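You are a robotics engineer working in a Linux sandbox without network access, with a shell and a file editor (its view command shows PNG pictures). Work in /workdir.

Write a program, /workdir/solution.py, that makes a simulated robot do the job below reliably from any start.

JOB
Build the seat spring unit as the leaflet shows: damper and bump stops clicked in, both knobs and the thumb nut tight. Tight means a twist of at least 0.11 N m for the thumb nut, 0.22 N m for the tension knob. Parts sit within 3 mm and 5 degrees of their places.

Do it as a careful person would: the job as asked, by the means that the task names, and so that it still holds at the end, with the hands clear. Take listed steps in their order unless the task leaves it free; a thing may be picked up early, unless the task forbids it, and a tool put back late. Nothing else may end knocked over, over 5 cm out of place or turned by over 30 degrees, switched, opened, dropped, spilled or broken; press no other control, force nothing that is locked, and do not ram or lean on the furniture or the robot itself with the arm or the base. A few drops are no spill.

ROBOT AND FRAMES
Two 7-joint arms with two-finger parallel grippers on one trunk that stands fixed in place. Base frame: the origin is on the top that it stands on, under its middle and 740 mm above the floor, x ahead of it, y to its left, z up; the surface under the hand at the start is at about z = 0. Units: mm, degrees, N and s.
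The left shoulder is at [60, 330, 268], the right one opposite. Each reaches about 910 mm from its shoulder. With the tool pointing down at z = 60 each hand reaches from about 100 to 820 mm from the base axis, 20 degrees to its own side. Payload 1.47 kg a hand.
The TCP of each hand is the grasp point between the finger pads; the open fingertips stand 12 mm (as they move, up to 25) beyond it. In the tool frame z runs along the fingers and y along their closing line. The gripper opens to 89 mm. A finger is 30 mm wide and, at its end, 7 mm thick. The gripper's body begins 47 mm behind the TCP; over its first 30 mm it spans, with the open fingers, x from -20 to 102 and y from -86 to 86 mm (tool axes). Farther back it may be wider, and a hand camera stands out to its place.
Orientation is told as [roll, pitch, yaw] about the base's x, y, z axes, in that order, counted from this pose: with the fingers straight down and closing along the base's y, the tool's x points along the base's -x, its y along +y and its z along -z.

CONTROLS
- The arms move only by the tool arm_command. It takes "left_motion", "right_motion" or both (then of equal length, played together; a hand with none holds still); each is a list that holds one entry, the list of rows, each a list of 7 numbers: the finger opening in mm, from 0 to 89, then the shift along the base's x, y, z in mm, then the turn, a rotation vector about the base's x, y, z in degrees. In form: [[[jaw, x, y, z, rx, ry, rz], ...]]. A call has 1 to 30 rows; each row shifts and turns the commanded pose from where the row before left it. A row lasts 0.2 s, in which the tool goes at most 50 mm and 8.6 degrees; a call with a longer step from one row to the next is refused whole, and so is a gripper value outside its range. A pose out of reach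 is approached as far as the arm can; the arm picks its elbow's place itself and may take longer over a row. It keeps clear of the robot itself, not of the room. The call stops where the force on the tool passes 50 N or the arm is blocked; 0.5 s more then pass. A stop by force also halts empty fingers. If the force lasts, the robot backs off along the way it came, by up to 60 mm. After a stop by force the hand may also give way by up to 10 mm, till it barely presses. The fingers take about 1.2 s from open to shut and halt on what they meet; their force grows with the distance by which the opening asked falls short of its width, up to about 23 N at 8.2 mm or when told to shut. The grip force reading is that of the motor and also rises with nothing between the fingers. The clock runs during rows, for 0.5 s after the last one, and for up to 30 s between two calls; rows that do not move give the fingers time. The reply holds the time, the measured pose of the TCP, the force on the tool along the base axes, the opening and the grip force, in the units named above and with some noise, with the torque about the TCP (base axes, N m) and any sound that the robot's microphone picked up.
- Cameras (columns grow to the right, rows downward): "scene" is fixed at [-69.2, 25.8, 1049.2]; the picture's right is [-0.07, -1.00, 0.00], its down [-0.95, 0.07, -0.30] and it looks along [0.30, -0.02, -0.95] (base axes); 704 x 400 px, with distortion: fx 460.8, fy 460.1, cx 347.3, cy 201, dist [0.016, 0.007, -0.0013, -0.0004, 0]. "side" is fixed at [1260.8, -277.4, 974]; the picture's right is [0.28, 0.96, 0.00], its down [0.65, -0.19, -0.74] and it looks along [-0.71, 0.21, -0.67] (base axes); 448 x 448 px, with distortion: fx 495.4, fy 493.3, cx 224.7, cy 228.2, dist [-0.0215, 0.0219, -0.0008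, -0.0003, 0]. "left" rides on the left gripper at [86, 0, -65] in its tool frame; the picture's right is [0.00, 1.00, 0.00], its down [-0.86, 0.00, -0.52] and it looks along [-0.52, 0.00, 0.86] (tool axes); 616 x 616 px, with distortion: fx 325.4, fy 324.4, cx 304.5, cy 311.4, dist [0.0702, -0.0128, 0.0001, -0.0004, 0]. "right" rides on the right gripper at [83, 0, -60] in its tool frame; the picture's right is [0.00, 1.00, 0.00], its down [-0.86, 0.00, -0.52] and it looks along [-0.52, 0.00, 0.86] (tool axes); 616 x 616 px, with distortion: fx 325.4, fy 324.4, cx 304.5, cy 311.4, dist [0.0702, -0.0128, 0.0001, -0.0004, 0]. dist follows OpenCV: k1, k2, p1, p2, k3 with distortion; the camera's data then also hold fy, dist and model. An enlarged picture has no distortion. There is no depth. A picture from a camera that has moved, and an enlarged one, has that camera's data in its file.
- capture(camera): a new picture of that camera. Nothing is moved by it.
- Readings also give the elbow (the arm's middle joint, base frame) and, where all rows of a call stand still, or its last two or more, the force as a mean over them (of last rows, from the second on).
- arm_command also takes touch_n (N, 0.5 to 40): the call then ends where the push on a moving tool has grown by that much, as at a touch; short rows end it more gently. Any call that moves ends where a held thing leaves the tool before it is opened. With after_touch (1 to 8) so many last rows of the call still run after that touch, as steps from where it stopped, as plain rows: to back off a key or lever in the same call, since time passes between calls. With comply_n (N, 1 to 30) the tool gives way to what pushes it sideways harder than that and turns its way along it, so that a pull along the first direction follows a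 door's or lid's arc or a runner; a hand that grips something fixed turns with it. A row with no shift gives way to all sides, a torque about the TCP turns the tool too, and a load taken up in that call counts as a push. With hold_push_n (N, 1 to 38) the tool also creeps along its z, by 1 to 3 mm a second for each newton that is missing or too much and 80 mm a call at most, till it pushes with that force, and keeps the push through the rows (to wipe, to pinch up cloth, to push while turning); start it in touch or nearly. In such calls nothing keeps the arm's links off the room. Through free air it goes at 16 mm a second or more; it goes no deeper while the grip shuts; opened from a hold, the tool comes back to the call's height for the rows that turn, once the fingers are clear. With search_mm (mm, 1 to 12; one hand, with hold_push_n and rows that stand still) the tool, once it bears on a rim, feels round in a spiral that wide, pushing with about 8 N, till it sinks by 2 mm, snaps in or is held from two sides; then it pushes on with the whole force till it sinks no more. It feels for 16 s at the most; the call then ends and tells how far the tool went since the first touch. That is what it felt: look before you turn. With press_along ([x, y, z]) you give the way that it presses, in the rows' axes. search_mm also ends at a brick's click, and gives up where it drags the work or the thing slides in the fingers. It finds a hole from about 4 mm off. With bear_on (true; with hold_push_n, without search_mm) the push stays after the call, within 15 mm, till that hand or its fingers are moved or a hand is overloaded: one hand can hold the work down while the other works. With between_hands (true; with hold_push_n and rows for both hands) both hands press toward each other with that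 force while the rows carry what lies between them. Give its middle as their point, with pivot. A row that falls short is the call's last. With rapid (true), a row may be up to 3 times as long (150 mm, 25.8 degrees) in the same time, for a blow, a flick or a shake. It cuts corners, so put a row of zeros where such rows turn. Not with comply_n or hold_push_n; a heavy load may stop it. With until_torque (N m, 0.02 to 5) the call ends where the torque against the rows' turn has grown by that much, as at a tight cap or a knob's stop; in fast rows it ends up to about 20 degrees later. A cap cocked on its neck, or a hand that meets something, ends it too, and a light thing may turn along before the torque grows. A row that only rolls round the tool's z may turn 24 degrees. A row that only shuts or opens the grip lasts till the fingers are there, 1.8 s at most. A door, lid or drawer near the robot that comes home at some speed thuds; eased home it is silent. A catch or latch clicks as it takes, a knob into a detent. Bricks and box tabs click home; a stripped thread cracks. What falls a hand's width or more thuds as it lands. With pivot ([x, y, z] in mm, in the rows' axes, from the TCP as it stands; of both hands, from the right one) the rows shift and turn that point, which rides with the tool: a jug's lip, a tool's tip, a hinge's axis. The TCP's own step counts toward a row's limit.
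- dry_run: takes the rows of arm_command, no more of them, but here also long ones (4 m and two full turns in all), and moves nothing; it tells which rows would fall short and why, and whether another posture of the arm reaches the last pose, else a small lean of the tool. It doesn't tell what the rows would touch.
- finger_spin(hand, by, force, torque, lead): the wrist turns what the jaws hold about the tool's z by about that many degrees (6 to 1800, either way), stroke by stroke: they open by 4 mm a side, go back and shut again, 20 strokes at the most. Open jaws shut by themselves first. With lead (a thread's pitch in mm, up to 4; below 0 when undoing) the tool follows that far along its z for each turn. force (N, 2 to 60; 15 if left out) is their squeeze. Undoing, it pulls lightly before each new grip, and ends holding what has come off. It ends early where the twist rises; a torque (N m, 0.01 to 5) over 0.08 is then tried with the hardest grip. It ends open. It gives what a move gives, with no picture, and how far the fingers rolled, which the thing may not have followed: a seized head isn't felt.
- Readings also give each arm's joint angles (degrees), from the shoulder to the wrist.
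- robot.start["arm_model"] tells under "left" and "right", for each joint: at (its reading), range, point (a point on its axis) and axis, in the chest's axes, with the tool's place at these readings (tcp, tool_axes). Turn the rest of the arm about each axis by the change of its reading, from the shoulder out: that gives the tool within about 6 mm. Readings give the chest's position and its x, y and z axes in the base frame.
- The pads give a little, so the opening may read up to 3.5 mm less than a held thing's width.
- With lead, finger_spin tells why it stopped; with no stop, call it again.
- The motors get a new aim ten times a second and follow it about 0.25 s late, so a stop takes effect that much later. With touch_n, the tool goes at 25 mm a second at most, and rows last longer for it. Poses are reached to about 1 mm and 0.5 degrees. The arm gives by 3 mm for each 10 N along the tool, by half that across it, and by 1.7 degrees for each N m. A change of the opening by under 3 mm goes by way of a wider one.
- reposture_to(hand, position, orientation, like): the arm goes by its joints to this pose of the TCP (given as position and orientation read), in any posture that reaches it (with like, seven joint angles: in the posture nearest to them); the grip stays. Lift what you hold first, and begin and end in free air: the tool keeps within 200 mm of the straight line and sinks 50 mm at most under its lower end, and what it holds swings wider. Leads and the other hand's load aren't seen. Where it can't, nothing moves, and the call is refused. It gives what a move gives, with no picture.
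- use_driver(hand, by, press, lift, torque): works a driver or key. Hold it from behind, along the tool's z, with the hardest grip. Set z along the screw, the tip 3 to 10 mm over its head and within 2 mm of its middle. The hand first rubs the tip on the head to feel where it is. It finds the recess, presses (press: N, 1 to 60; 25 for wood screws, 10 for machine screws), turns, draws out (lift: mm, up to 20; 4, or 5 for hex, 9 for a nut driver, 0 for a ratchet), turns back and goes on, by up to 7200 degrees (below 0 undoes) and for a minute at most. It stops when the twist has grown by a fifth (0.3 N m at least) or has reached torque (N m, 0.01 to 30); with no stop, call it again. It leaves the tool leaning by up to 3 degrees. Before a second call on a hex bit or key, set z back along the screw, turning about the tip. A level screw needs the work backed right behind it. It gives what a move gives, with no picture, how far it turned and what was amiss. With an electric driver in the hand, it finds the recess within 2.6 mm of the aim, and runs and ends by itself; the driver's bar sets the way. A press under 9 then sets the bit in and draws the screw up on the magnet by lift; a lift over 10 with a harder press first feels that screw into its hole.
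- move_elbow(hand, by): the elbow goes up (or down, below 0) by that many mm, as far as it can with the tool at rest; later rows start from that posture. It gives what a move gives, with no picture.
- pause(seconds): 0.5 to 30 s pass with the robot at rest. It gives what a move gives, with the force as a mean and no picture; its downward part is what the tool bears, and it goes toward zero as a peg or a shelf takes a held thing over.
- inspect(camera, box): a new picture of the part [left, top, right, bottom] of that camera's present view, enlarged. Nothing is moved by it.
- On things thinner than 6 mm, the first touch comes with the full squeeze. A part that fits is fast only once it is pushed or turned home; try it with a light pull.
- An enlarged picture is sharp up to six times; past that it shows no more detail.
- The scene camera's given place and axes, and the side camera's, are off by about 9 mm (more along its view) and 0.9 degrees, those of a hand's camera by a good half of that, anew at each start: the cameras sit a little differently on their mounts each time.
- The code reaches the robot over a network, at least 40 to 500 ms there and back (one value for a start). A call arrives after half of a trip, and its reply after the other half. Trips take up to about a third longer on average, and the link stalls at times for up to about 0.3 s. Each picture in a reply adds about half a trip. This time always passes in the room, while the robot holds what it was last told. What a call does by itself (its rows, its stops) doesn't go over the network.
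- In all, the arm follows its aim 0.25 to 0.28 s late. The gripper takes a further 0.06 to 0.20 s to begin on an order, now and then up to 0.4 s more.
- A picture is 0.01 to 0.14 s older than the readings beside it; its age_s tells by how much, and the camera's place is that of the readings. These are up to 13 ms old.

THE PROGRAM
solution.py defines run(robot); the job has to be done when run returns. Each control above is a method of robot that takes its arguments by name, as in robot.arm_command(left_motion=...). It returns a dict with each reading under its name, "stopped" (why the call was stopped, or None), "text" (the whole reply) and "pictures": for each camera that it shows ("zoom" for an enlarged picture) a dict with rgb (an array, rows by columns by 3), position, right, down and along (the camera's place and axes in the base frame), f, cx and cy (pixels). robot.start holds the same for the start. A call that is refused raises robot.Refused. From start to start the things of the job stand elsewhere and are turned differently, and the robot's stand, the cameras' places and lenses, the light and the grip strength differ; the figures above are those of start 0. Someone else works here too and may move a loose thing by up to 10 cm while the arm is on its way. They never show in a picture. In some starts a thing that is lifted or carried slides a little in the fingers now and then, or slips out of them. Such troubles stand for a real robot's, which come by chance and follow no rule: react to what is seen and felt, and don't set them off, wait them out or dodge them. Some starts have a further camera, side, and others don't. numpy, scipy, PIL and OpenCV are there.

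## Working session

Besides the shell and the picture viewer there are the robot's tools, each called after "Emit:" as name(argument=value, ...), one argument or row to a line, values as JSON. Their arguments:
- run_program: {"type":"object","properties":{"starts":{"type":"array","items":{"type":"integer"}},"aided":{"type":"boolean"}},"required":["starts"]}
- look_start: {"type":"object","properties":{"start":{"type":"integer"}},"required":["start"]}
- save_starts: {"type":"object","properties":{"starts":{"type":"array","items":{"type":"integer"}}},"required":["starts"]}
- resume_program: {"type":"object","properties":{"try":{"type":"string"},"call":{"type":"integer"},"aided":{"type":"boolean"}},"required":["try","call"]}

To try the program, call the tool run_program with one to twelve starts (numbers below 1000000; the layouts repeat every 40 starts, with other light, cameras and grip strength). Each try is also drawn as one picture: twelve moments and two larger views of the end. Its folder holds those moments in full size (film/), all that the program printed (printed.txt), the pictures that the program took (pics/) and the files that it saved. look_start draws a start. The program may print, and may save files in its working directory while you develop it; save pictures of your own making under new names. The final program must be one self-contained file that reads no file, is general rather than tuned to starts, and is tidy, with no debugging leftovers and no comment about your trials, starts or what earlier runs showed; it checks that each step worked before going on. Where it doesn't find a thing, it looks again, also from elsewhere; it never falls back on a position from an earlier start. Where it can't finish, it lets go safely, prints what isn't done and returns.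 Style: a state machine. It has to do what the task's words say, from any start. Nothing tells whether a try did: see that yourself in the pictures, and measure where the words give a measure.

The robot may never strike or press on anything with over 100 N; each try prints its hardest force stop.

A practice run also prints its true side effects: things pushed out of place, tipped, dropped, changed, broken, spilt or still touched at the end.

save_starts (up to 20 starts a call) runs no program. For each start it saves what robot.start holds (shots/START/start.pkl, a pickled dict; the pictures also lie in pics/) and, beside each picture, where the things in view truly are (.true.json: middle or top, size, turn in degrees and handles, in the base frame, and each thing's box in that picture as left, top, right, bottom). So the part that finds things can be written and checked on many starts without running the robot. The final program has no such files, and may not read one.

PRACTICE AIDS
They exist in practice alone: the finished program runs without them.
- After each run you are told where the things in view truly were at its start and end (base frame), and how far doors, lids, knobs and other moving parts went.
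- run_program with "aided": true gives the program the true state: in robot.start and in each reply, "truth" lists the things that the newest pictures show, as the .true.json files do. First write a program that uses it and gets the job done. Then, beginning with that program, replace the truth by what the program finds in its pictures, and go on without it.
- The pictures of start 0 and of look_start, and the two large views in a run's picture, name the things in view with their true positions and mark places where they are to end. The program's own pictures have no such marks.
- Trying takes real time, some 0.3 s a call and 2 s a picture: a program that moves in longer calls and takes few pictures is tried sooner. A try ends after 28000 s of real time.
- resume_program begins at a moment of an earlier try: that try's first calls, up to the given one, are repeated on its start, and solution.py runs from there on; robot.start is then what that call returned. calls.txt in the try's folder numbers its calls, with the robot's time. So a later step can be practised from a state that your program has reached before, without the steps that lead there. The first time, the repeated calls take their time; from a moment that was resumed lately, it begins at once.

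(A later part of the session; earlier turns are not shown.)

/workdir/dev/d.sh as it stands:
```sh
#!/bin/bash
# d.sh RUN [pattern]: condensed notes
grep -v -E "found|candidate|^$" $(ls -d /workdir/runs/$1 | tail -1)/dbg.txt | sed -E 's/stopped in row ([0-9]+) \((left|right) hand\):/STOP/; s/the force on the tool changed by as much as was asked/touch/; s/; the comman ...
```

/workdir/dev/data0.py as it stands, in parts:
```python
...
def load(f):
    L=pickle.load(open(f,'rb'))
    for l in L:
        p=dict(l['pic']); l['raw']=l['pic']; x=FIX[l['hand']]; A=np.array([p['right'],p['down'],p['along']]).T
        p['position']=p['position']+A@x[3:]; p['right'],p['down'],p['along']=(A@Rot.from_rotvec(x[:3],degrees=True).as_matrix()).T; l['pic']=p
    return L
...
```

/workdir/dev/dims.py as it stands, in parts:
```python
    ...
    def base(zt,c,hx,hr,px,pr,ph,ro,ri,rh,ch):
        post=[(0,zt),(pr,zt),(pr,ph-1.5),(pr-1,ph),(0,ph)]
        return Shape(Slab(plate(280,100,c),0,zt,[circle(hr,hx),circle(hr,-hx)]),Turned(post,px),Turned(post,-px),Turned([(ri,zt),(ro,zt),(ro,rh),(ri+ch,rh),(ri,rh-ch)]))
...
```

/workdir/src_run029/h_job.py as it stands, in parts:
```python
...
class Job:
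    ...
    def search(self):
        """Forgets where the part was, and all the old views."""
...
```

Emit:
run_program(
  starts=[162,163,164,165,168,169,173,177,179,152,154],
  aided=true,
)

```text
start 162: the program ran to its end; ended at 1165 s after 393 calls; force stops 0; side effects: none; picture: runs/029_start162/film.png
truly, at the start (base frame, mm): spring unit base middle [389.0, 19.0, 64.0], turned 75.0 degrees; seat bracket middle [150.0, 112.0, 14.0], turned -11.0 degrees; rubber buffer middle [199.0, -242.0, 6.0], turned 140.0 degrees; spring cup middle [237.0, 441.0, 10.0], turned 92.0 degrees; coil spring middle [457.0, 450.0, 36.0], turned -132.0 degrees; guide bush middle [535.0, -377.0, 14.0], turned 21.0 degrees; spring cup middle [430.0, 297.0, 10.0], turned 176.0 degrees; coil spring middle [396.0, 225.0, 36.0], turned 77.0 degrees; guide bush middle [314.0, -197.0, 14.0], turned 130.0 degrees; damper middle [452.0, -315.0, 55.0], turned -88.0 degrees; thumb nut middle [148.0, -160.0, 9.0], turned -159.0 degrees; bump stop middle [533.0, -318.0, 24.0], turned -145.0 degrees; tension knob middle [266.0, -354.0, 12.0], turned -122.0 degrees; bump stop middle [157.0, -54.0, 24.0], turned -25.0 degrees; tension knob middle [238.0, -173.0, 12.0], turned 179.0 degrees; parts rack middle [424.0, -261.0, 9.0], turned -88.0 degrees
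truly, at the end (base frame, mm): spring unit base middle [389.0, 19.0, 64.0], turned 75.0 degrees; seat bracket middle [389.0, 19.0, 101.0], turned -105.0 degrees; rubber buffer middle [389.0, 19.0, 100.0], turned -103.0 degrees; spring cup middle [362.0, -78.0, 21.0], turned -37.0 degrees; coil spring middle [363.0, -78.0, 53.0], turned -132.0 degrees; spring cup middle [415.0, 116.0, 21.0], turned 6.0 degrees; coil spring middle [415.0, 116.0, 53.0], turned 122.0 degrees; guide bush middle [363.0, -77.0, 94.0], turned 10.0 degrees; damper middle [389.0, 19.0, 67.0], turned -43.0 degrees; thumb nut middle [389.0, 19.0, 114.0], turned 34.0 degrees; tension knob middle [362.0, -77.0, 119.0], turned 122.0 degrees; bump stop middle [376.0, -27.0, 27.0], turned -130.0 degrees; tension knob middle [415.0, 115.0, 119.0], turned 151.0 degrees
calls 394 real 1414 cpu 90 MB 302 began 21:01:07

start 163: the program ran to its end; ended at 1350 s after 459 calls; force stops 0; side effects: none; picture: runs/029_start163/film.png
truly, at the start (base frame, mm): spring unit base middle [380.0, 150.0, 64.0], turned -90.0 degrees; seat bracket middle [126.0, 191.0, 14.0], turned 165.0 degrees; rubber buffer middle [234.0, -10.0, 6.0], turned -164.0 degrees; spring cup middle [397.0, 449.0, 10.0], turned 162.0 degrees; coil spring middle [205.0, 378.0, 36.0], turned -43.0 degrees; guide bush middle [587.0, -125.0, 14.0], turned -9.0 degrees; spring cup middle [346.0, 578.0, 10.0], turned -129.0 degrees; coil spring middle [249.0, 466.0, 36.0], turned -134.0 degrees; guide bush middle [214.0, -125.0, 14.0], turned -116.0 degrees; damper middle [438.0, -224.0, 55.0], turned -96.0 degrees; thumb nut middle [290.0, -29.0, 9.0], turned 96.0 degrees; bump stop middle [481.0, 180.0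, 24.0], turned 173.0 degrees; tension knob middle [281.0, -129.0, 12.0], turned 170.0 degrees; bump stop middle [175.0, -199.0, 24.0], turned 134.0 degrees; tension knob middle [296.0, -215.0, 12.0], turned 89.0 degrees; parts rack middle [418.0, -167.0, 9.0], turned -96.0 degrees
truly, at the end (base frame, mm): spring unit base middle [380.0, 150.0, 64.0], turned -90.0 degrees; seat bracket middle [380.0, 150.0, 101.0], turned -90.0 degrees; rubber buffer middle [380.0, 151.0, 100.0], turned -42.0 degrees; spring cup middle [380.0, 51.0, 21.0], turned -179.0 degrees; coil spring middle [379.0, 52.0, 53.0], turned -148.0 degrees; guide bush middle [380.0, 50.0, 94.0], turned 170.0 degrees; spring cup middle [381.0, 250.0, 21.0], turned -120.0 degrees; coil spring middle [382.0, 251.0, 53.0], turned 106.0 degrees; guide bush middle [380.0, 249.0, 94.0], turned 162.0 degrees; damper middle [380.0, 150.0, 67.0], turned -21.0 degrees; thumb nut middle [380.0, 150.0, 114.0], turned 32.0 degrees; bump stop middle [380.0, 198.0, 27.0], turned -78.0 degrees; tension knob middle [380.0, 250.0, 119.0], turned 163.0 degrees; bump stop middle [380.0, 102.0, 27.0], turned -1.0 degrees; tension knob middle [380.0, 50.0, 119.0], turned -45.0 degrees
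line_up: the part slipped out of the fingers
the bump stop has not clicked in
the bump stop has not clicked in
pick: the fingers did not close on the thumb nut as they should
calls 460 real 1726 cpu 179 MB 302 began 21:01:07

start 164: the program ran to its end; ended at 1307 s after 412 calls; force stops 0; side effects: none; picture: runs/029_start164/film.png
truly, at the start (base frame, mm): spring unit base middle [380.0, 50.0, 64.0], turned -90.0 degrees; seat bracket middle [178.0, 192.0, 12.0], turned 74.0 degrees; rubber buffer middle [602.0, -263.0, 6.0], turned 21.0 degrees; spring cup middle [455.0, 449.0, 10.0], turned 35.0 degrees; coil spring middle [397.0, 235.0, 36.0], turned 179.0 degrees; guide bush middle [140.0, -89.0, 14.0], turned 8.0 degrees; spring cup middle [194.0, 407.0, 10.0], turned 140.0 degrees; coil spring middle [572.0, 355.0, 36.0], turned 29.0 degrees; guide bush middle [506.0, -348.0, 14.0], turned -125.0 degrees; damper middle [473.0, -253.0, 55.0], turned -85.0 degrees; thumb nut middle [369.0, -421.0, 9.0], turned 25.0 degrees; bump stop middle [74.0, -45.0, 24.0], turned -160.0 degrees; tension knob middle [242.0, -331.0, 12.0], turned -38.0 degrees; bump stop middle [333.0, -313.0, 24.0], turned -96.0 degrees; tension knob middle [319.0, -131.0, 12.0], turned 111.0 degrees; parts rack middle [442.0, -201.0, 9.0], turned -85.0 degrees
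truly, at the end (base frame, mm): spring unit base middle [380.0, 50.0, 64.0], turned -90.0 degrees; seat bracket middle [380.0, 50.0, 101.0], turned -90.0 degrees; rubber buffer middle [380.0, 49.0, 100.0], turned -173.0 degrees; spring cup middle [380.0, 149.0, 21.0], turned 56.0 degrees; coil spring middle [380.0, 148.0, 53.0], turned -121.0 degrees; guide bush middle [380.0, 150.0, 94.0], turned 8.0 degrees; spring cup middle [380.0, -50.0, 21.0], turned -24.0 degrees; coil spring middle [379.0, -50.0, 53.0], turned 59.0 degrees; guide bush middle [380.0, -50.0, 94.0], turned -81.0 degrees; damper middle [380.0, 50.0, 67.0], turned -115.0 degrees; thumb nut middle [380.0, 50.0, 114.0], turned 72.0 degrees; bump stop middle [380.0, 98.0, 27.0], turned 65.0 degrees; tension knob middle [380.0, -50.0, 119.0], turned -163.0 degrees; bump stop middle [380.0, 2.0, 27.0], turned -127.0 degrees; tension knob middle [380.0, 150.0, 119.0], turned 119.0 degrees
the bump stop has not clicked in
calls 413 real 1662 cpu 161 MB 294 began 21:00:42

start 165: the program ran to its end; ended at 1469 s after 471 calls; force stops 0; side effects: none; picture: runs/029_start165/film.png
truly, at the start (base frame, mm): spring unit base middle [449.0, 2.0, 64.0], turned 101.0 degrees; seat bracket middle [158.0, 128.0, 15.0], turned -170.0 degrees; rubber buffer middle [228.0, -223.0, 6.0], turned 82.0 degrees; spring cup middle [397.0, 210.0, 10.0], turned -121.0 degrees; coil spring middle [264.0, 328.0, 36.0], turned 96.0 degrees; guide bush middle [281.0, -27.0, 14.0], turned 37.0 degrees; spring cup middle [365.0, 443.0, 10.0], turned -114.0 degrees; coil spring middle [566.0, 319.0, 36.0], turned 77.0 degrees; guide bush middle [515.0, -265.0, 14.0], turned 87.0 degrees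; damper middle [423.0, -302.0, 55.0], turned -87.0 degrees; thumb nut middle [370.0, -370.0, 9.0], turned -111.0 degrees; bump stop middle [180.0, -282.0, 24.0], turned 12.0 degrees; tension knob middle [283.0, -233.0, 12.0], turned -91.0 degrees; bump stop middle [240.0, -124.0, 24.0], turned 15.0 degrees; tension knob middle [70.0, -112.0, 12.0], turned 179.0 degrees; parts rack middle [394.0, -249.0, 9.0], turned -87.0 degrees
truly, at the end (base frame, mm): spring unit base middle [449.0, 2.0, 64.0], turned 101.0 degrees; seat bracket middle [449.0, 2.0, 101.0], turned 101.0 degrees; rubber buffer middle [449.0, 3.0, 100.0], turned -25.0 degrees; spring cup middle [429.0, 100.0, 21.0], turned -18.0 degrees; coil spring middle [470.0, -95.0, 53.0], turned 48.0 degrees; guide bush middle [469.0, -96.0, 94.0], turned -42.0 degrees; spring cup middle [469.0, -96.0, 21.0], turned -98.0 degrees; coil spring middle [429.0, 98.0, 53.0], turned 121.0 degrees; guide bush middle [430.0, 101.0, 94.0], turned 131.0 degrees; damper middle [449.0, 2.0, 67.0], turned -31.0 degrees; thumb nut middle [449.0, 2.0, 114.0], turned 52.0 degrees; bump stop middle [458.0, -45.0, 27.0], turned 144.0 degrees; tension knob middle [429.0, 100.0, 119.0], turned 140.0 degrees; bump stop middle [439.0, 49.0, 27.0], turned -93.0 degrees; tension knob middle [469.0, -96.0, 119.0], turned -119.0 degrees
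the bump stop has not clicked in
pick: the fingers did not close on the spring as they should
calls 472 real 1865 cpu 269 MB 303 began 21:01:05

start 168: the program ran to its end; ended at 1213 s after 388 calls; force stops 0; side effects: none; picture: runs/029_start168/film.png
truly, at the start (base frame, mm): spring unit base middle [380.0, 50.0, 64.0], turned -90.0 degrees; seat bracket middle [165.0, -113.0, 12.0], turned 89.0 degrees; rubber buffer middle [672.0, -219.0, 6.0], turned 84.0 degrees; spring cup middle [382.0, 453.0, 10.0], turned 55.0 degrees; coil spring middle [331.0, 261.0, 36.0], turned 90.0 degrees; guide bush middle [416.0, -148.0, 14.0], turned 84.0 degrees; spring cup middle [432.0, 340.0, 10.0], turned 63.0 degrees; coil spring middle [151.0, 99.0, 36.0], turned 152.0 degrees; guide bush middle [240.0, -140.0, 14.0], turned -21.0 degrees; damper middle [452.0, -326.0, 55.0], turned -89.0 degrees; thumb nut middle [306.0, -159.0, 9.0], turned -18.0 degrees; bump stop middle [556.0, -176.0, 24.0], turned -50.0 degrees; tension knob middle [250.0, -237.0, 12.0], turned 59.0 degrees; bump stop middle [522.0, -422.0, 24.0], turned 88.0 degrees; tension knob middle [236.0, -370.0, 12.0], turned -155.0 degrees; bracket rest middle [250.0, 50.0, 6.0], turned -90.0 degrees
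truly, at the end (base frame, mm): spring unit base middle [380.0, 50.0, 64.0], turned -90.0 degrees; seat bracket middle [380.0, 50.0, 101.0], turned 90.0 degrees; rubber buffer middle [380.0, 50.0, 100.0], turned -51.0 degrees; spring cup middle [380.0, -50.0, 21.0], turned 85.0 degrees; coil spring middle [381.0, 149.0, 53.0], turned -165.0 degrees; guide bush middle [380.0, 150.0, 94.0], turned 100.0 degrees; spring cup middle [380.0, 150.0, 21.0], turned 80.0 degrees; coil spring middle [379.0, -51.0, 53.0], turned 76.0 degrees; guide bush middle [380.0, -50.0, 94.0], turned 83.0 degrees; damper middle [380.0, 50.0, 67.0], turned -44.0 degrees; thumb nut middle [380.0, 50.0, 114.0], turned -121.0 degrees; bump stop middle [380.0, 98.0, 27.0], turned 101.0 degrees; tension knob middle [380.0, 150.0, 119.0], turned -53.0 degrees; bump stop middle [380.0, 2.0, 27.0], turned 164.0 degrees; tension knob middle [380.0, -50.0, 119.0], turned 111.0 degrees
calls 389 real 1512 cpu 105 MB 305 began 21:00:45

start 169: the program ran to its end; ended at 1421 s after 464 calls; force stops 0; side effects: none; picture: runs/029_start169/film.png
truly, at the start (base frame, mm): spring unit base middle [380.0, -300.0, 64.0], turned -90.0 degrees; seat bracket middle [169.0, -124.0, 12.0], turned 94.0 degrees; rubber buffer middle [185.0, -746.0, 6.0], turned -90.0 degrees; spring cup middle [251.0, 5.0, 10.0], turned -84.0 degrees; coil spring middle [482.0, -213.0, 36.0], turned 83.0 degrees; guide bush middle [480.0, -539.0, 14.0], turned -31.0 degrees; spring cup middle [489.0, -13.0, 10.0], turned 46.0 degrees; coil spring middle [314.0, -96.0, 36.0], turned -59.0 degrees; guide bush middle [380.0, -709.0, 14.0], turned -63.0 degrees; damper middle [402.0, -641.0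, 55.0], turned -93.0 degrees; thumb nut middle [294.0, -421.0, 9.0], turned 11.0 degrees; bump stop middle [284.0, -616.0, 24.0], turned 146.0 degrees; tension knob middle [228.0, -454.0, 12.0], turned -85.0 degrees; bump stop middle [576.0, -644.0, 24.0], turned 136.0 degrees; tension knob middle [206.0, -687.0, 12.0], turned 105.0 degrees; leaflet middle [642.0, -265.0, 133.0], turned -89.0 degrees
truly, at the end (base frame, mm): spring unit base middle [380.0, -300.0, 64.0], turned -90.0 degrees; seat bracket middle [380.0, -300.0, 101.0], turned 90.0 degrees; rubber buffer middle [380.0, -301.0, 100.0], turned 16.0 degrees; spring cup middle [380.0, -200.0, 21.0], turned 8.0 degrees; coil spring middle [378.0, -400.0, 53.0], turned 53.0 degrees; guide bush middle [379.0, -400.0, 94.0], turned -122.0 degrees; spring cup middle [379.0, -400.0, 21.0], turned 46.0 degrees; coil spring middle [378.0, -199.0, 53.0], turned -59.0 degrees; guide bush middle [380.0, -201.0, 94.0], turned -62.0 degrees; damper middle [380.0, -300.0, 67.0], turned -18.0 degrees; thumb nut middle [380.0, -300.0, 114.0], turned 30.0 degrees; bump stop middle [379.0, -348.0, 27.0], turned 86.0 degrees; tension knob middle [379.0, -400.0, 119.0], turned -130.0 degrees; bump stop middle [380.0, -252.0, 27.0], turned 8.0 degrees; tension knob middle [380.0, -200.0, 119.0], turned 65.0 degrees
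pick: the fingers did not close on the spring cup as they should
carry: the part slipped out of the fingers
calls 465 real 1720 cpu 164 MB 299 began 21:01:36

start 173: the program ran to its end; ended at 1238 s after 389 calls; force stops 0; side effects: none; picture: runs/029_start173/film.png
truly, at the start (base frame, mm): spring unit base middle [406.0, 76.0, 64.0], turned -81.0 degrees; seat bracket middle [155.0, 29.0, 12.0], turned -102.0 degrees; rubber buffer middle [445.0, -402.0, 6.0], turned -171.0 degrees; spring cup middle [425.0, 319.0, 10.0], turned 123.0 degrees; coil spring middle [519.0, 291.0, 36.0], turned 105.0 degrees; guide bush middle [151.0, -177.0, 14.0], turned -31.0 degrees; spring cup middle [475.0, 403.0, 10.0], turned 18.0 degrees; coil spring middle [169.0, 243.0, 36.0], turned -8.0 degrees; guide bush middle [293.0, -365.0, 14.0], turned -69.0 degrees; damper middle [439.0, -234.0, 55.0], turned -72.0 degrees; thumb nut middle [404.0, -339.0, 9.0], turned 179.0 degrees; bump stop middle [207.0, -328.0, 24.0], turned 160.0 degrees; tension knob middle [578.0, -342.0, 12.0], turned -92.0 degrees; bump stop middle [298.0, -17.0, 24.0], turned 112.0 degrees; tension knob middle [239.0, -161.0, 12.0], turned -146.0 degrees; parts rack middle [397.0, -190.0, 9.0], turned -72.0 degrees
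truly, at the end (base frame, mm): spring unit base middle [406.0, 76.0, 64.0], turned -81.0 degrees; seat bracket middle [406.0, 77.0, 101.0], turned -81.0 degrees; rubber buffer middle [406.0, 75.0, 100.0], turned 33.0 degrees; spring cup middle [391.0, 175.0, 21.0], turned 93.0 degrees; coil spring middle [390.0, 174.0, 53.0], turned 158.0 degrees; guide bush middle [391.0, 175.0, 94.0], turned -173.0 degrees; spring cup middle [421.0, -22.0, 21.0], turned 64.0 degrees; coil spring middle [421.0, -22.0, 53.0], turned -44.0 degrees; guide bush middle [421.0, -23.0, 94.0], turned 45.0 degrees; damper middle [406.0, 76.0, 67.0], turned 132.0 degrees; thumb nut middle [406.0, 76.0, 114.0], turned 175.0 degrees; bump stop middle [413.0, 28.0, 27.0], turned -10.0 degrees; tension knob middle [391.0, 175.0, 119.0], turned -112.0 degrees; bump stop middle [399.0, 123.0, 27.0], turned 0.0 degrees; tension knob middle [421.0, -23.0, 119.0], turned 151.0 degrees
the bump stop has not clicked in
calls 390 real 1615 cpu 143 MB 303 began 21:00:44

start 177: the program ran to its end; ended at 1252 s after 366 calls; force stops 0; side effects: none; picture: runs/029_start177/film.png
truly, at the start (base frame, mm): spring unit base middle [380.0, 50.0, 64.0], turned -90.0 degrees; seat bracket middle [153.0, -27.0, 12.0], turned -101.0 degrees; rubber buffer middle [176.0, -240.0, 6.0], turned -142.0 degrees; spring cup middle [455.0, 247.0, 10.0], turned -171.0 degrees; coil spring middle [482.0, 101.0, 36.0], turned -156.0 degrees; guide bush middle [83.0, -233.0, 14.0], turned -82.0 degrees; spring cup middle [467.0, 490.0, 10.0], turned 98.0 degrees; coil spring middle [364.0, 404.0, 36.0], turned 48.0 degrees; guide bush middle [476.0, -95.0, 14.0], turned -131.0 degrees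; damper middle [407.0, -310.0, 55.0], turned -85.0 degrees; thumb nut middle [528.0, -286.0, 9.0], turned 34.0 degrees; bump stop middle [258.0, -101.0, 24.0], turned 102.0 degrees; tension knob middle [500.0, -7.0, 12.0], turned 172.0 degrees; bump stop middle [297.0, 47.0, 24.0], turned 78.0 degrees; tension knob middle [255.0, -181.0, 12.0], turned 13.0 degrees; parts rack middle [376.0, -258.0, 9.0], turned -85.0 degrees
truly, at the end (base frame, mm): spring unit base middle [379.0, 50.0, 64.0], turned -90.0 degrees; seat bracket middle [380.0, 50.0, 101.0], turned -90.0 degrees; rubber buffer middle [379.0, 50.0, 100.0], turned 85.0 degrees; spring cup middle [379.0, -50.0, 21.0], turned 144.0 degrees; coil spring middle [379.0, -51.0, 53.0], turned -140.0 degrees; guide bush middle [379.0, -50.0, 94.0], turned -36.0 degrees; spring cup middle [380.0, 150.0, 21.0], turned 117.0 degrees; coil spring middle [379.0, 150.0, 53.0], turned 77.0 degrees; guide bush middle [379.0, 150.0, 94.0], turned 20.0 degrees; damper middle [379.0, 50.0, 67.0], turned -40.0 degrees; thumb nut middle [379.0, 50.0, 114.0], turned 50.0 degrees; bump stop middle [379.0, 2.0, 27.0], turned 116.0 degrees; tension knob middle [379.0, -50.0, 119.0], turned -39.0 degrees; bump stop middle [380.0, 98.0, 27.0], turned -42.0 degrees; tension knob middle [380.0, 150.0, 119.0], turned -75.0 degrees
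pick: the fingers did not close on the bracket as they should
calls 367 real 1570 cpu 124 MB 321 began 21:00:45

start 179: the program ran to its end; ended at 1612 s after 518 calls; force stops 0; side effects: none; picture: runs/029_start179/film.png
truly, at the start (base frame, mm): spring unit base middle [383.0, -131.0, 64.0], turned 131.0 degrees; seat bracket middle [299.0, -381.0, 18.0], turned -88.0 degrees; rubber buffer middle [538.0, -567.0, 6.0], turned 164.0 degrees; spring cup middle [157.0, -74.0, 10.0], turned 40.0 degrees; coil spring middle [358.0, 153.0, 36.0], turned -35.0 degrees; guide bush middle [594.0, -273.0, 14.0], turned 110.0 degrees; spring cup middle [181.0, -276.0, 10.0], turned -29.0 degrees; coil spring middle [112.0, -1.0, 36.0], turned -39.0 degrees; guide bush middle [640.0, -584.0, 14.0], turned 174.0 degrees; damper middle [734.0, -426.0, 55.0], turned -46.0 degrees; thumb nut middle [795.0, -307.0, 9.0], turned -73.0 degrees; bump stop middle [616.0, -465.0, 24.0], turned -58.0 degrees; tension knob middle [522.0, -387.0, 12.0], turned 37.0 degrees; bump stop middle [551.0, -238.0, 24.0], turned -21.0 degrees; tension knob middle [466.0, -435.0, 12.0], turned 27.0 degrees; leaflet middle [645.0, -22.0, 133.0], turned -45.0 degrees
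truly, at the end (base frame, mm): spring unit base middle [382.0, -131.0, 64.0], turned 131.0 degrees; seat bracket middle [383.0, -130.0, 101.0], turned -49.0 degrees; rubber buffer middle [382.0, -131.0, 100.0], turned 70.0 degrees; spring cup middle [317.0, -55.0, 21.0], turned 39.0 degrees; coil spring middle [319.0, -54.0, 53.0], turned 96.0 degrees; guide bush middle [316.0, -55.0, 94.0], turned 0.0 degrees; spring cup middle [449.0, -206.0, 21.0], turned -63.0 degrees; coil spring middle [450.0, -207.0, 53.0], turned -88.0 degrees; guide bush middle [448.0, -206.0, 94.0], turned -85.0 degrees; damper middle [382.0, -131.0, 67.0], turned 146.0 degrees; thumb nut middle [382.0, -131.0, 114.0], turned -151.0 degrees; bump stop middle [414.0, -167.0, 27.0], turned -154.0 degrees; tension knob middle [448.0, -206.0, 119.0], turned -61.0 degrees; bump stop middle [351.0, -95.0, 27.0], turned 124.0 degrees; tension knob middle [317.0, -55.0, 119.0], turned 86.0 degrees
pick: the fingers did not close on the bump stop as they should
no way to take the bump stop
no way to take the bump stop
no way to take the bump stop
no way to take the bump stop
the bump stop has not clicked in
calls 519 real 2081 cpu 329 MB 302 began 21:01:40

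start 152: the program ran to its end; ended at 1400 s after 464 calls; force stops 0; side effects: none; picture: runs/029_start152/film.png
truly, at the start (base frame, mm): spring unit base middle [259.0, 95.0, 64.0], turned -91.0 degrees; seat bracket middle [104.0, -115.0, 12.0], turned -13.0 degrees; rubber buffer middle [393.0, -398.0, 6.0], turned 3.0 degrees; spring cup middle [204.0, 299.0, 10.0], turned 132.0 degrees; coil spring middle [57.0, 427.0, 36.0], turned 90.0 degrees; guide bush middle [203.0, -328.0, 14.0], turned -81.0 degrees; spring cup middle [358.0, 413.0, 10.0], turned -28.0 degrees; coil spring middle [106.0, 191.0, 36.0], turned -112.0 degrees; guide bush middle [361.0, 31.0, 14.0], turned -38.0 degrees; damper middle [334.0, -281.0, 55.0], turned -102.0 degrees; thumb nut middle [75.0, -233.0, 9.0], turned 109.0 degrees; bump stop middle [460.0, -182.0, 24.0], turned 13.0 degrees; tension knob middle [339.0, -379.0, 12.0], turned -91.0 degrees; bump stop middle [266.0, -354.0, 24.0], turned -42.0 degrees; tension knob middle [374.0, -87.0, 12.0], turned -116.0 degrees; leaflet middle [530.0, 85.0, 133.0], turned -93.0 degrees
truly, at the end (base frame, mm): spring unit base middle [259.0, 95.0, 64.0], turned -91.0 degrees; seat bracket middle [260.0, 95.0, 101.0], turned -91.0 degrees; rubber buffer middle [260.0, 95.0, 100.0], turned -177.0 degrees; spring cup middle [262.0, 194.0, 21.0], turned 146.0 degrees; coil spring middle [256.0, -5.0, 53.0], turned -107.0 degrees; guide bush middle [262.0, 196.0, 94.0], turned -157.0 degrees; spring cup middle [256.0, -4.0, 21.0], turned -127.0 degrees; coil spring middle [261.0, 194.0, 53.0], turned -114.0 degrees; guide bush middle [257.0, -4.0, 94.0], turned -162.0 degrees; damper middle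 [259.0, 95.0, 67.0], turned -2.0 degrees; thumb nut middle [259.0, 95.0, 114.0], turned -48.0 degrees; bump stop middle [258.0, 47.0, 27.0], turned 26.0 degrees; tension knob middle [257.0, -5.0, 119.0], turned 156.0 degrees; bump stop middle [260.0, 143.0, 27.0], turned 56.0 degrees; tension knob middle [261.0, 195.0, 119.0], turned 72.0 degrees
pick: the part slipped out of the fingers
pick: the part slipped out of the fingers
pick: the fingers did not close on the spring cup as they should
pick: the part slipped out of the fingers
calls 465 real 1784 cpu 195 MB 299 began 21:01:12

start 154: the program ran to its end; ended at 1426 s after 413 calls; force stops 0; side effects: none; picture: runs/029_start154/film.png
truly, at the start (base frame, mm): spring unit base middle [460.0, -201.0, 64.0], turned -89.0 degrees; seat bracket middle [245.0, -116.0, 24.0], turned 57.0 degrees; rubber buffer middle [187.0, -382.0, 6.0], turned 164.0 degrees; spring cup middle [273.0, 233.0, 10.0], turned -176.0 degrees; coil spring middle [456.0, 88.0, 36.0], turned -1.0 degrees; guide bush middle [230.0, -443.0, 14.0], turned 105.0 degrees; spring cup middle [253.0, 89.0, 10.0], turned 164.0 degrees; coil spring middle [411.0, 178.0, 36.0], turned 55.0 degrees; guide bush middle [338.0, -520.0, 13.0], turned 106.0 degrees; damper middle [446.0, -505.0, 55.0], turned -90.0 degrees; thumb nut middle [536.0, -465.0, 9.0], turned 54.0 degrees; bump stop middle [161.0, -459.0, 24.0], turned 95.0 degrees; tension knob middle [329.0, -320.0, 12.0], turned 148.0 degrees; bump stop middle [390.0, -601.0, 24.0], turned 30.0 degrees; tension knob middle [247.0, -346.0, 12.0], turned -152.0 degrees; leaflet middle [629.0, -175.0, 133.0], turned -91.0 degrees
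truly, at the end (base frame, mm): spring unit base middle [460.0, -201.0, 64.0], turned -89.0 degrees; seat bracket middle [460.0, -201.0, 101.0], turned 90.0 degrees; rubber buffer middle [460.0, -201.0, 100.0], turned 134.0 degrees; spring cup middle [462.0, -302.0, 21.0], turned 157.0 degrees; coil spring middle [460.0, -103.0, 53.0], turned 89.0 degrees; guide bush middle [459.0, -101.0, 94.0], turned 46.0 degrees; spring cup middle [459.0, -102.0, 21.0], turned -118.0 degrees; coil spring middle [462.0, -302.0, 53.0], turned 145.0 degrees; guide bush middle [461.0, -301.0, 94.0], turned 53.0 degrees; damper middle [460.0, -201.0, 67.0], turned -15.0 degrees; thumb nut middle [460.0, -201.0, 114.0], turned 86.0 degrees; bump stop middle [460.0, -249.0, 27.0], turned 49.0 degrees; tension knob middle [459.0, -101.0, 119.0], turned 67.0 degrees; bump stop middle [459.0, -153.0, 27.0], turned -105.0 degrees; tension knob middle [461.0, -301.0, 119.0], turned 113.0 degrees
pick: the fingers did not close on the spring cup as they should
calls 414 real 1707 cpu 162 MB 314 began 21:01:55
```

```bash
cd /workdir && cp -r src src_run029 && cat > dev/verify.py <<'E'
# verify.py RUN : clicks heard, torques reached, last true places against the base
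import pickle,glob,sys,re,numpy as np
for run in sys.argv[1:]:
  for d in sorted(glob.glob(f'/workdir/runs/{run}_start*')):
    L=pickle.load(open(d+'/log.pkl','rb'))
    snaps=sum('snap' in str(r.get('heard')) for _,_,r in L)-sum('pop' in str(r.get('heard')) for _,_,r in L)
    tq=[re.search(r'stopped:[^\n]*',r['text']).group(0)[:70] for n,_,r in L if n=='finger_spin' and 'stopped:' in r.get('text','')]
    last={}
    for _,_,r in L:
        for t in r.get('truth',[]):
            if t['name']=='spring unit base': base=t
    a=np.radians(base['yaw']); R=np.array([[np.cos(a),np.sin(a)],[-np.sin(a),np.cos(a)]])
    for _,_,r in L:
        for t in r.get('truth',[]):
            p=R@(np.array(t['centre'][:2])-base['centre'][:2])
            for s in (-100,-48,0,48,100):
                if np.hypot(p[0]-s,p[1])<8 and t['name']!='spring unit base': last[t['name'],s]=(round(float(np.hypot(p[0]-s,p[1])),1),t['centre'][2],t.get('tilt'))
    print(d[-12:],'snaps',snaps,'tight',sum('rose to the torque' in x for x in tq),'/',len(tq),'n',len(last),'worst',sorted(((v[0],k[0][-6:]) for k,v in last.items()),reverse=True)[:2],'tilt',max(v[2] or 0 for v in last.values()))
E
python dev/verify.py 029 025
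```

```text
029_start152 snaps 3 tight 3 / 3 n 14 worst [(1.6, 'ng cup'), (1.6, 'ng cup')] tilt 0
029_start154 snaps 3 tight 3 / 3 n 14 worst [(2.6, 'spring'), (1.2, 'ng cup')] tilt 0
029_start162 snaps 3 tight 3 / 3 n 14 worst [(1.3, 'n knob'), (1.2, 'ng cup')] tilt 0
029_start163 snaps 3 tight 3 / 3 n 14 worst [(2.2, 'spring'), (2.2, 'spring')] tilt 0
029_start164 snaps 3 tight 3 / 3 n 14 worst [(2.0, 'spring'), (1.0, 'spring')] tilt 0
029_start165 snaps 3 tight 3 / 3 n 14 worst [(2.3, 'spring'), (2.2, 'spring')] tilt 0
029_start168 snaps 3 tight 3 / 3 n 14 worst [(1.4, 'spring'), (1.4, 'spring')] tilt 0
029_start169 snaps 3 tight 3 / 3 n 14 worst [(2.2, 'spring'), (2.0, 'spring')] tilt 0
029_start173 snaps 3 tight 3 / 3 n 14 worst [(1.0, 'spring'), (1.0, 'racket')] tilt 0
029_start177 snaps 3 tight 3 / 3 n 14 worst [(1.0, 'spring'), (1.0, 'racket')] tilt 0
029_start179 snaps 3 tight 3 / 3 n 14 worst [(3.0, 'spring'), (2.5, 'spring')] tilt 0
025_start101 snaps 3 tight 3 / 3 n 14 worst [(2.2, 'spring'), (1.4, 'buffer')] tilt 0
025_start102 snaps 3 tight 3 / 3 n 14 worst [(2.2, 'spring'), (1.0, 'racket')] tilt 0
025_start103 snaps 3 tight 3 / 3 n 14 worst [(2.2, 'spring'), (1.0, 'spring')] tilt 0
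025_start105 snaps 3 tight 3 / 3 n 14 worst [(1.0, 'spring'), (1.0, 'p stop')] tilt 0
025_start107 snaps 3 tight 3 / 3 n 14 worst [(2.0, 'spring'), (1.4, 'spring')] tilt 0
025_start108 snaps 3 tight 3 / 3 n 14 worst [(2.5, 'spring'), (1.8, 'spring')] tilt 0
025_start109 snaps 3 tight 3 / 3 n 14 worst [(2.7, 'spring'), (1.7, 'ng cup')] tilt 0
/025_start87 snaps 3 tight 3 / 3 n 14 worst [(2.2, 'spring'), (1.4, 'ng cup')] tilt 0
/025_start90 snaps 3 tight 3 / 3 n 14 worst [(2.2, 'spring'), (2.2, 'spring')] tilt 0
/025_start92 snaps 3 tight 3 / 3 n 14 worst [(2.2, 'spring'), (1.4, 'e bush')] tilt 0
/025_start96 snaps 3 tight 3 / 3 n 14 worst [(1.4, 'spring'), (1.4, 'e bush')] tilt 0
```

```bash
cd /workdir && cat src/c_parts.py | sed -n 1,118p
```

```text
# ---------------------------------------------------------------- the things of the job

PLATE_TOP, POST_X, POST_TOP, STOP_X, ROD_TOP = 12, 100, 127, 48, 122
POST = [(0, PLATE_TOP), (5, PLATE_TOP), (5, POST_TOP - 1.5), (4, POST_TOP), (0, POST_TOP)]
BOSS = [(3.6, 5), (8.8, 5), (8.8, 24), (3.6, 24)]
STAR = circle(1, count=48) * (20.2 + 1.45 * np.cos(np.arange(48) * np.pi / 4))[:, None]

BASE = Shape(Slab(plate(280, 100, 12), 0, PLATE_TOP, [circle(4.5, STOP_X), circle(4.5, -STOP_X)]),
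             Turned(POST, POST_X), Turned(POST, -POST_X),
             Turned([(13.5, PLATE_TOP), (19, PLATE_TOP), (19, 26), (15.5, 26), (13.5, 24)]))
POST_END = Shape(Slab(plate(30, 30), POST_TOP - 4, POST_TOP - 2))  # where a part may perch on a post or on the rod
RACK = Shape(Slab(plate(164, 104, 4), 0, 18))
REST = Shape(Slab(plate(124, 14), 0, 12), *(Slab(plate(14, 56) + (x, 0), 0, 12) for x in (-69, 69)))
LEAFLET = Shape(Slab([(0, 0), (193, 0), (151, 265)], -210, 210))
BOARD, BOARD_IN_LEAFLET = Shape(Slab(plate(302, 420) + (154, 0), -3, 0)), pose(turn=60 * Z) @ pose(turn=-90 * X)
COLUMN = Shape(Turned([(0, 0), (64, 0), (64, 10), (48, 12), (50, 170), (75, 230), (75, 330), (0, 330)]))
CLAMP = Shape(Turned([(0, 0), (50, 0), (50, 65), (35, 90), (0, 90)]), Slab(plate(200, 56) - (20, 0), 85, 120))
POLE = Shape(Turned([(0, 0), (35, 0), (35, 1200), (0, 1200)], -20))


@dataclass(frozen=True)
class Kind:
    """A kind of part. Its frame lies in the middle of its lower end, with z up as it is mounted."""
    name: str
    colour: str
    shape: Shape
    tilts: tuple  # how far it is tilted in the ways that it can lie other than upright
    band: tuple  # where the fingers take it: from and to which height, and how wide it is there
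    seats: tuple  # how far along the base its places are
    height: float  # how high above the table it sits when mounted
    entry: float  # the height at which it meets its hole, post or rod

    @property
    def core(self):
        """The middle of that piece of it which has its colour."""
        return 27 * Z if self.colour == "blue" else self.shape.middle


def turned(*profile):
    return Shape(Turned(profile))


POSTS = (POST_X, -POST_X)
DAMPER = Kind("damper", "blue",
              turned((0, 0), (12, 0), (13, 1.3), (13, 52), (10, 55), (5, 55), (5, 74), (9, 74), (9, 77), (4, 77),
                     (4, 108), (3, 110), (0, 110)), (90,), (1, 52, 26), (0,), PLATE_TOP, 26)
STOP = Kind("bump stop", "black",
            turned((0, 0), (2.8, 0), (4, 1.6), (4, 8.5), (12, 8.5), (12, 28.5), (8, 45), (5, 47), (0, 47)),
            (90, 180), (8.5, 28.5, 24), (STOP_X, -STOP_X), 3.5, PLATE_TOP)
CUP = Kind("spring cup", "yellow", turned((5.7, 0), (25, 0), (25, 5), (15, 5), (15, 16), (12, 19), (5.7, 19)),
           (133, 180), (5, 16, 30), POSTS, PLATE_TOP, POST_TOP)
SPRING = Kind("spring", "red", turned((16, 0), (22, 0), (22, 72), (16, 72)),
              (90,), (0, 72, 44), POSTS, 17, POST_TOP)
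BRACKET = Kind("bracket", "green",
               Shape(Slab(plate(256, 48, 10), 0, 5, [circle(10.4, POST_X), circle(10.4, -POST_X), circle(4.6)]),
                     Turned(BOSS, STOP_X), Turned(BOSS, -STOP_X)), (), (0, 5, 48), (0,), 89, ROD_TOP)
BUSH = Kind("guide bush", "white",
            turned((5.8, 0), (8.7, 0), (9.9, 1.8), (9.9, 14), (15, 14), (15, 27), (14, 28), (5.8, 28)),
            (68, 90, 180), (14, 27, 30), POSTS, 80, POST_TOP)
KNOB = Kind("tension knob", "black",
            Shape(Turned([(5.8, 0), (10, 0), (10, 12), (5.8, 12)]), Slab(STAR, 12, 21.7),
                  Turned([(0, 21.7), (6, 23.2), (0, 23.2)], sides=False)),
            (52, 90, 180), (12, 22, 39), POSTS, 108, POST_TOP)
BUFFER = Kind("rubber buffer", "orange",
              turned((4.6, 1), (5.6, 0), (12, 0), (14, 2), (14, 10), (12, 12), (5.6, 12), (4.6, 11)),
              (90,), (1, 11.5, 28), (0,), 94, ROD_TOP)
NUT = Kind("thumb nut", "yellow", turned((4.4, 0), (9, 0), (9, 5), (14.1, 5), (14.1, 17), (4.4, 17)),
           (45, 90, 180), (5, 17, 28), (0,), 106, ROD_TOP)
LEAFLET_ORDER = (DAMPER, STOP, CUP, SPRING, BRACKET, BUSH, KNOB, BUFFER, NUT)
FURNITURE = {"rack": (RACK, "white"), "rest": (REST, "wood")}
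CLICKING = (DAMPER, STOP)
THREADS = {KNOB: (1.5, 0.22, 9.5), NUT: (1.25, 0.11, 7.5)}  # pitch, twist in N m that counts as tight, length


@dataclass(eq=False)
class Thing:
    name: str
    shape: Shape
    pose: np.ndarray
    kind: Kind = None
    seat: float = None  # how far along the base it sits, once it is on its post or in its hole
    fast: bool = False  # whether it has clicked in or is screwed tight
    home: bool = False  # whether it is all the way there, and fast if it has to be
    sure: bool = False  # whether it is known well enough how it lies

    @property
    def middle(self):
        return apply(self.pose, self.shape.middle)

    @property
    def tilt(self):
        return angle_between(self.pose[:3, 2], Z)

    @property
    def top(self):
        return apply(self.pose, self.shape.corners)[:, 2].max()

    def hides(self, points, eye):
        back = inverse(self.pose)
        return self.shape.hides(apply(back, points), apply(back, eye))


def clearance(things, centres, radii, limit=30):
    """For each set of spheres, how far it keeps from the things; it is not worked out beyond the limit."""
    points, sizes = centres.reshape(-1, 3), np.broadcast_to(radii, centres.shape[:-1]).ravel()
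    gap, reach = np.full(len(points), float(limit)), limit + radii.max()
    low, high = points.min(0, initial=np.inf) - reach, points.max(0, initial=-np.inf) + reach
    for thing in things:
        corners = apply(thing.pose, thing.shape.corners)
        least, most = corners.min(0), corners.max(0)
        if (least < high).all() and (most > low).all():
            outside = np.maximum(np.maximum(least - points, points - most), 0)
            near = np.flatnonzero((outside ** 2) @ np.ones(3) < (limit + sizes) ** 2)
            if len(near):
                distance = thing.shape.distance(apply(inverse(thing.pose), points[near]), limit + sizes[near].max())
                gap[near] = np.minimum(gap[near], distance - sizes[near])
    return gap.reshape(centres.shape[:-1]).min(-1)
```

```bash
cd /workdir && for r in 163 164 165 173 179; do echo == $r; bash dev/d.sh 029_start$r 150 | grep -v -E "base|found|missing|leaflet" | awk '/plan spring cup/{exit} {print}' | grep -B7 -A6 -E "pushed.*False$" | cut -c1-130; done
```

```text
== 163
[107 243s] seen [176. -198.2 -0.] [0.9 0.6 -0.] 0 0.82
[112 252s] gripped 24.2 [-0.3 -0.1 0.3]
[115 257s] held [-0.4 0.3 -0.] [-0.1 -0. 0.1] 0.96 24.2
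[120 263s] over [0.1 0.1 15.3] [0.1 0.2 0.]
[121 265s] down [1.1 0.9 6.7] [-0.9 -0.2 2.2] True False
[122 267s] down [1. 0.9 5.9] [0.6 -1.3 -0.6] True False
[123 268s] down [0.7 0.7 0.8] [-0.2 -0.7 2.4] False False
[124 270s] pushed [0.3 0.5 -0.4] [0.2 -1.1 0.9] True False
[127 273s] check [0.7 0.4 -0.7] 0.52
[132 281s] check again [1.5 0.5 -1.2] 0.75
[132 281s] plan bump stop right -48 0.9 lean 0 drop 0 roll 0.0
[138 295s] gripped 24.3 [2.2 2. -0.3]
[141 298s] down [0.9 0.5 0.] [-1.2 -0.9 3.9] False False
[142 300s] pushed [1. 0.5 0.] [-5. -7.7 16.5] False False
[145 304s] check [0.6 0.6 -1.1] 0.71
[145 304s] plan bump stop left -48 1.2 lean 0 drop 0 roll 0.0
[152 320s] gripped 23.8 [0.8 0.8 0.4]
[155 324s] down [0.7 0.1 0.7] [2.6 -0.8 2.] False True
[158 327s] check [0.9 1. -0.4] 0.74
== 164
[102 242s] plan bump stop left 48 17.1 lean 30 drop 0 roll 0.0
[106 276s] seen [72.8 -44.3 0.] [0.9 -1.3 0.] 0 0.87
[110 284s] gripped 24.0 [-0.3 0.2 1.2]
[115 292s] held [0.3 0.2 -2.1] [1.1 0.8 -0.9] 0.93 24.0
[118 296s] over [0.4 -0.5 15.3] [-0.1 -0. 0.2]
[119 298s] down [0.4 -0. 2.8] [0.5 0.1 0.5] True False
[120 300s] down [0.4 -0. 2.8] [-0.7 0.4 1.6] True False
[121 302s] pushed [-0.1 -0.1 2.7] [-1. 0.3 1.8] True False
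[124 305s] check [-0.9 -0.5 1.9] 0.82
[124 305s] plan bump stop left 48 0.9 lean 0 drop 0 roll 0.0
[131 320s] gripped 24.1 [0.7 -1.3 0.]
[134 325s] down [0.1 0. -0.] [1.2 -1.7 0.7] False False
[135 326s] pushed [0.3 -0.3 -1.4] [-0.8 1.8 11.9] False True
[138 330s] check [0.4 -0.9 0.5] 0.87
== 165
[107 230s] check [-0.2 -0.4 -1.] 0.98
[107 230s] plan bump stop right -48 10.0 lean 38 drop 0 roll 0.0
[113 254s] seen [179.8 -281.9 -0.] [0.2 0.8 -0.] 0 0.77
[117 261s] gripped 23.1 [0. 0.1 0.3]
[122 268s] held [0.2 -0.2 -0.1] [0.1 0.5 -0.1] 0.93 23.1
[126 274s] over [-0.3 0.4 14.1] [-0. 0.1 -0.]
[127 276s] down [1.1 0.5 0.5] [-1.3 -1.2 3.9] False False
[128 278s] pushed [1.1 0.4 0.6] [-0.1 -0.7 2.5] True False
[131 281s] check [0.9 0.1 0.4] 0.85
[131 281s] plan bump stop right -48 0.9 lean 0 drop 0 roll 0.0
[138 296s] gripped 23.2 [0.7 0.3 0.]
[141 300s] down [1. 0.8 0.1] [-2.4 -1.7 2.] False False
[142 302s] pushed [0.6 0.6 -1.1] [-9.8 -5.4 19.1] False True
[145 305s] check [1.2 0.4 -1.2] 0.86
== 173
[103 236s] plan bump stop right -48 10.5 lean 30 drop 0 roll 0.0
[109 267s] seen [207. -327.2 -0.] [-0.1 -0.2 -0.] 0 0.92
[113 276s] gripped 23.5 [-0.6 0.2 -0.6]
[118 283s] held [-0.1 -0. -0.4] [-0. 0.8 0.] 0.93 23.5
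[121 287s] over [0.4 -0.1 14.6] [-0. -0. -0.1]
[122 289s] down [0.7 0.3 1.3] [0.3 -0.8 3.2] False False
[123 290s] down [0.7 0.3 1.3] [-0.4 -0.3 3.2] False False
[124 292s] pushed [0.6 0.4 1.4] [-1.2 -0.2 0.8] True False
[127 295s] check [0.6 0.3 -0.2] 0.83
[127 295s] plan bump stop right -48 0.9 lean 0 drop 0 roll 0.0
[132 308s] gripped 23.6 [0.1 0.2 0.3]
[135 312s] down [-0.1 0.4 -0.3] [-0.8 -0.1 2.3] False False
[136 313s] pushed [0.5 -0.1 -1.1] [-3.7 -4.6 15.2] False True
[139 317s] check [0.1 0.3 -1.6] 0.68
== 179
[186 516s] gripped 23.2 [-0.3 -0.5 0.5]
[191 523s] held [0. 0.2 0.6] [-0.1 0.1 0.1] 0.89 23.2
[194 527s] over [-0.4 -0.4 13.] [-0.1 -0.2 -0.1]
[195 529s] down [-0. 0.7 8.5] [0.2 0.2 1.5] True False
[196 530s] down [0. 0.5 8.6] [-0.9 0. 0.5] True False
[197 537s] searched [-1.8 -2.5 0.4] [0.5 -0.4 1.7] STOP it sank and bears again, or is held from two sides
[198 538s] down [-1.6 -2.3 0.1] [-1.1 -0.1 2.6] False False
[199 540s] pushed [-1.7 -2.2 0.4] [-1. 0.1 2.5] True False
[205 548s] check [-1. -0.9 0.1] 0.87
[205 548s] plan bump stop left -48 1.2 lean 0 drop 0 roll 0.0
[216 574s] gripped 23.3 [-1.1 -1.7 2.4]
[219 577s] down [-0.3 0.2 -0.1] [-1.8 -0.5 2.] False False
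[220 579s] pushed [-0.7 -0.2 -1.] [-7.2 4.2 12.6] False True
[223 583s] check [-0.6 -0.8 -1.] 0.87
```

```bash
cd /workdir && bash dev/d.sh 029_start152 170 | grep -v -E "base|found |leaflet" | grep -B4 -A4 "TROUBLE" | cut -c1-150; echo; bash dev/d.sh 029_start179 200 | grep -v -E "base|found |leaflet" | awk -F'[[ ]' '$2>=85 && $2<=215' | cut -c1-170
```

```text
[57 112s] missing [] 17
[57 112s] plan damper left 0 1.9 lean 0 drop 0 roll 0.0
[63 153s] seen [333.5 -280.5 -0.] [0.3 0.8 -0.] 0 0.84
[66 160s] gripped 25.3 [-0.5 0.3 2.1]
[67 162s] TROUBLE pick the part slipped out of the fingers
[72 169s] again [('damper', array([333. , -279.4, 55.]), 0)]
[72 169s] missing [] 1
[78 177s] look_over damper [333.2 -279.4 55.] 0 179 0.75
[78 177s] plan damper left 0 1.9 lean 0 drop 0 roll 0.0
--
[148 300s] check [-0.4 -1.1 -0.4] 0.93
[148 300s] plan spring cup left -100 3.9 lean 0 drop 48 roll 0.0
[156 322s] seen [358.1 412.8 -0.] [0.2 -0.5 -0.] 0 0.97
[159 328s] gripped 29.2 [-0.6 0.3 -0.5]
[160 330s] TROUBLE pick the part slipped out of the fingers
[166 339s] again [('spring cup', array([354.2, 422.1, 9.5]), 0)]
[166 339s] missing [] 1
[170 346s] look_over spring cup [353.8 422. 9.5] 0 131 0.98
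[170 346s] plan spring cup left -100 3.6 lean 0 drop 48 roll 0.0
[173 365s] seen [354.2 422.1 -0.] [0.3 0.2 -0.] 0 0.96
[177 373s] gripped 0.2 [0.5 0.6 -0.3]
[177 373s] TROUBLE pick the fingers did not close on the spring cup as they should
[182 380s] again [('spring cup', array([298.9, 398. , 9.5]), 0)]
[182 380s] missing [] 1
[186 386s] look_over spring cup [299.4 397.9 9.5] 0 -17 0.94
[186 386s] plan spring cup left -100 5.2 lean 16 drop 42 roll 0.0
[189 410s] seen [299.6 397.8 -0.] [0.2 -0.1 -0.] 0 0.97
[192 417s] gripped 29.2 [0.5 0.4 -0.4]
[193 418s] TROUBLE pick the part slipped out of the fingers
[198 425s] again [('spring cup', array([298.8, 397.5, 9.5]), 0)]
[198 425s] missing [] 1
[202 432s] look_over spring cup [298.6 397.9 9.5] 0 -28 0.97
[202 432s] plan spring cup left -100 5.2 lean 16 drop 42 roll 0.0

[86 191s] gripped 23.3 [-0.1 -0.4 0.2]
[90 196s] held [-0.4 0.2 -0.3] [-0.3 -0.4 -0.] 0.93 23.3
[94 202s] over [-0.2 0.6 17.2] [-0.1 0.1 -0.2]
[95 204s] down [1.9 0.5 8.7] [-0.3 -0.3 1.3] True False
[96 205s] down [2.1 0.7 8.7] [0.1 0.1 1.4] True False
[97 212s] searched [-0.4 -0.6 -0.2] [0.4 1. 1.1] STOP it sank and bears again, or is held from two sides
[98 213s] down [-0.4 -0.5 -0.2] [0.3 -0.2 3.3] False True
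[101 216s] check [-0.5 -0.1 -0.4] 0.94
[101 216s] plan bump stop right -48 1.1 lean 0 drop 0 roll 0.0
[103 220s] seen [615.9 -464.8 -0.] [-0. -0.3 -0.] 0 0.8
[107 228s] gripped 0.0 [-0.4 -0.4 0.3]
[107 228s] TROUBLE pick the fingers did not close on the bump stop as they should
[114 237s] again [('bump stop', array([588.5, -421.1, 10.7]), 92)]
[114 237s] missing [] 2
[119 249s] look_over bump stop [588.1 -421. 10.9] 90 -58 0.65
[119 249s] make_room bump stop tension knob 19 False
[123 285s] look_over tension knob [521.5 -387.8 11.6] 0 18 0.69
[123 285s] make_room bump stop tension knob 18 True
[123 285s] plan tension knob right None 3.6 lean 16 drop 0 roll 0.0
[126 319s] seen [522.4 -387.5 -0.] [0.9 0.3 0.] 0 0.63
[131 328s] look_over tension knob [521.4 -387.5 10.8] 0 -70 0.68
[136 367s] look_over bump stop [588.6 -421.1 10.8] 91 -58 0.7
[136 367s] make_room bump stop tension knob 20 True
[136 367s] plan tension knob right None 3.6 lean 16 drop 0 roll 0.0
[141 390s] seen [522.1 -387.4 -0.8] [0.7 0.1 0.] 0 0.57
[146 399s] gripped 38.8 [0.8 0.5 0.3]
[151 407s] held [-0.7 0.2 -1.1] [-0.1 -2.7 -0.3] 0.87 38.8
[160 422s] look_over bump stop [589. -420.8 12.] 90 -57 0.73
[160 422s] nudge bump stop [589. -420.8 12.] ('right', np.float64(3.9), array([-52.6, 36.4, 0.]))
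[172 473s] again [('bump stop', array([555.1, -390.4, 12.]), 90)]
[172 473s] missing [] 2
[176 486s] look_over bump stop [554.7 -390.3 11.] 91 -123 0.71
[176 486s] plan bump stop right -48 10.7 lean 38 drop 0 roll 0.0
[181 506s] seen [567.5 -370.6 11.2] [0. -0.1 -0.] 91 0.91
[186 516s] gripped 23.2 [-0.3 -0.5 0.5]
[191 523s] held [0. 0.2 0.6] [-0.1 0.1 0.1] 0.89 23.2
[194 527s] over [-0.4 -0.4 13.] [-0.1 -0.2 -0.1]
[195 529s] down [-0. 0.7 8.5] [0.2 0.2 1.5] True False
[196 530s] down [0. 0.5 8.6] [-0.9 0. 0.5] True False
[197 537s] searched [-1.8 -2.5 0.4] [0.5 -0.4 1.7] STOP it sank and bears again, or is held from two sides
[198 538s] down [-1.6 -2.3 0.1] [-1.1 -0.1 2.6] False False
[199 540s] pushed [-1.7 -2.2 0.4] [-1. 0.1 2.5] True False
[205 548s] check [-1. -0.9 0.1] 0.87
[205 548s] plan bump stop left -48 1.2 lean 0 drop 0 roll 0.0
```

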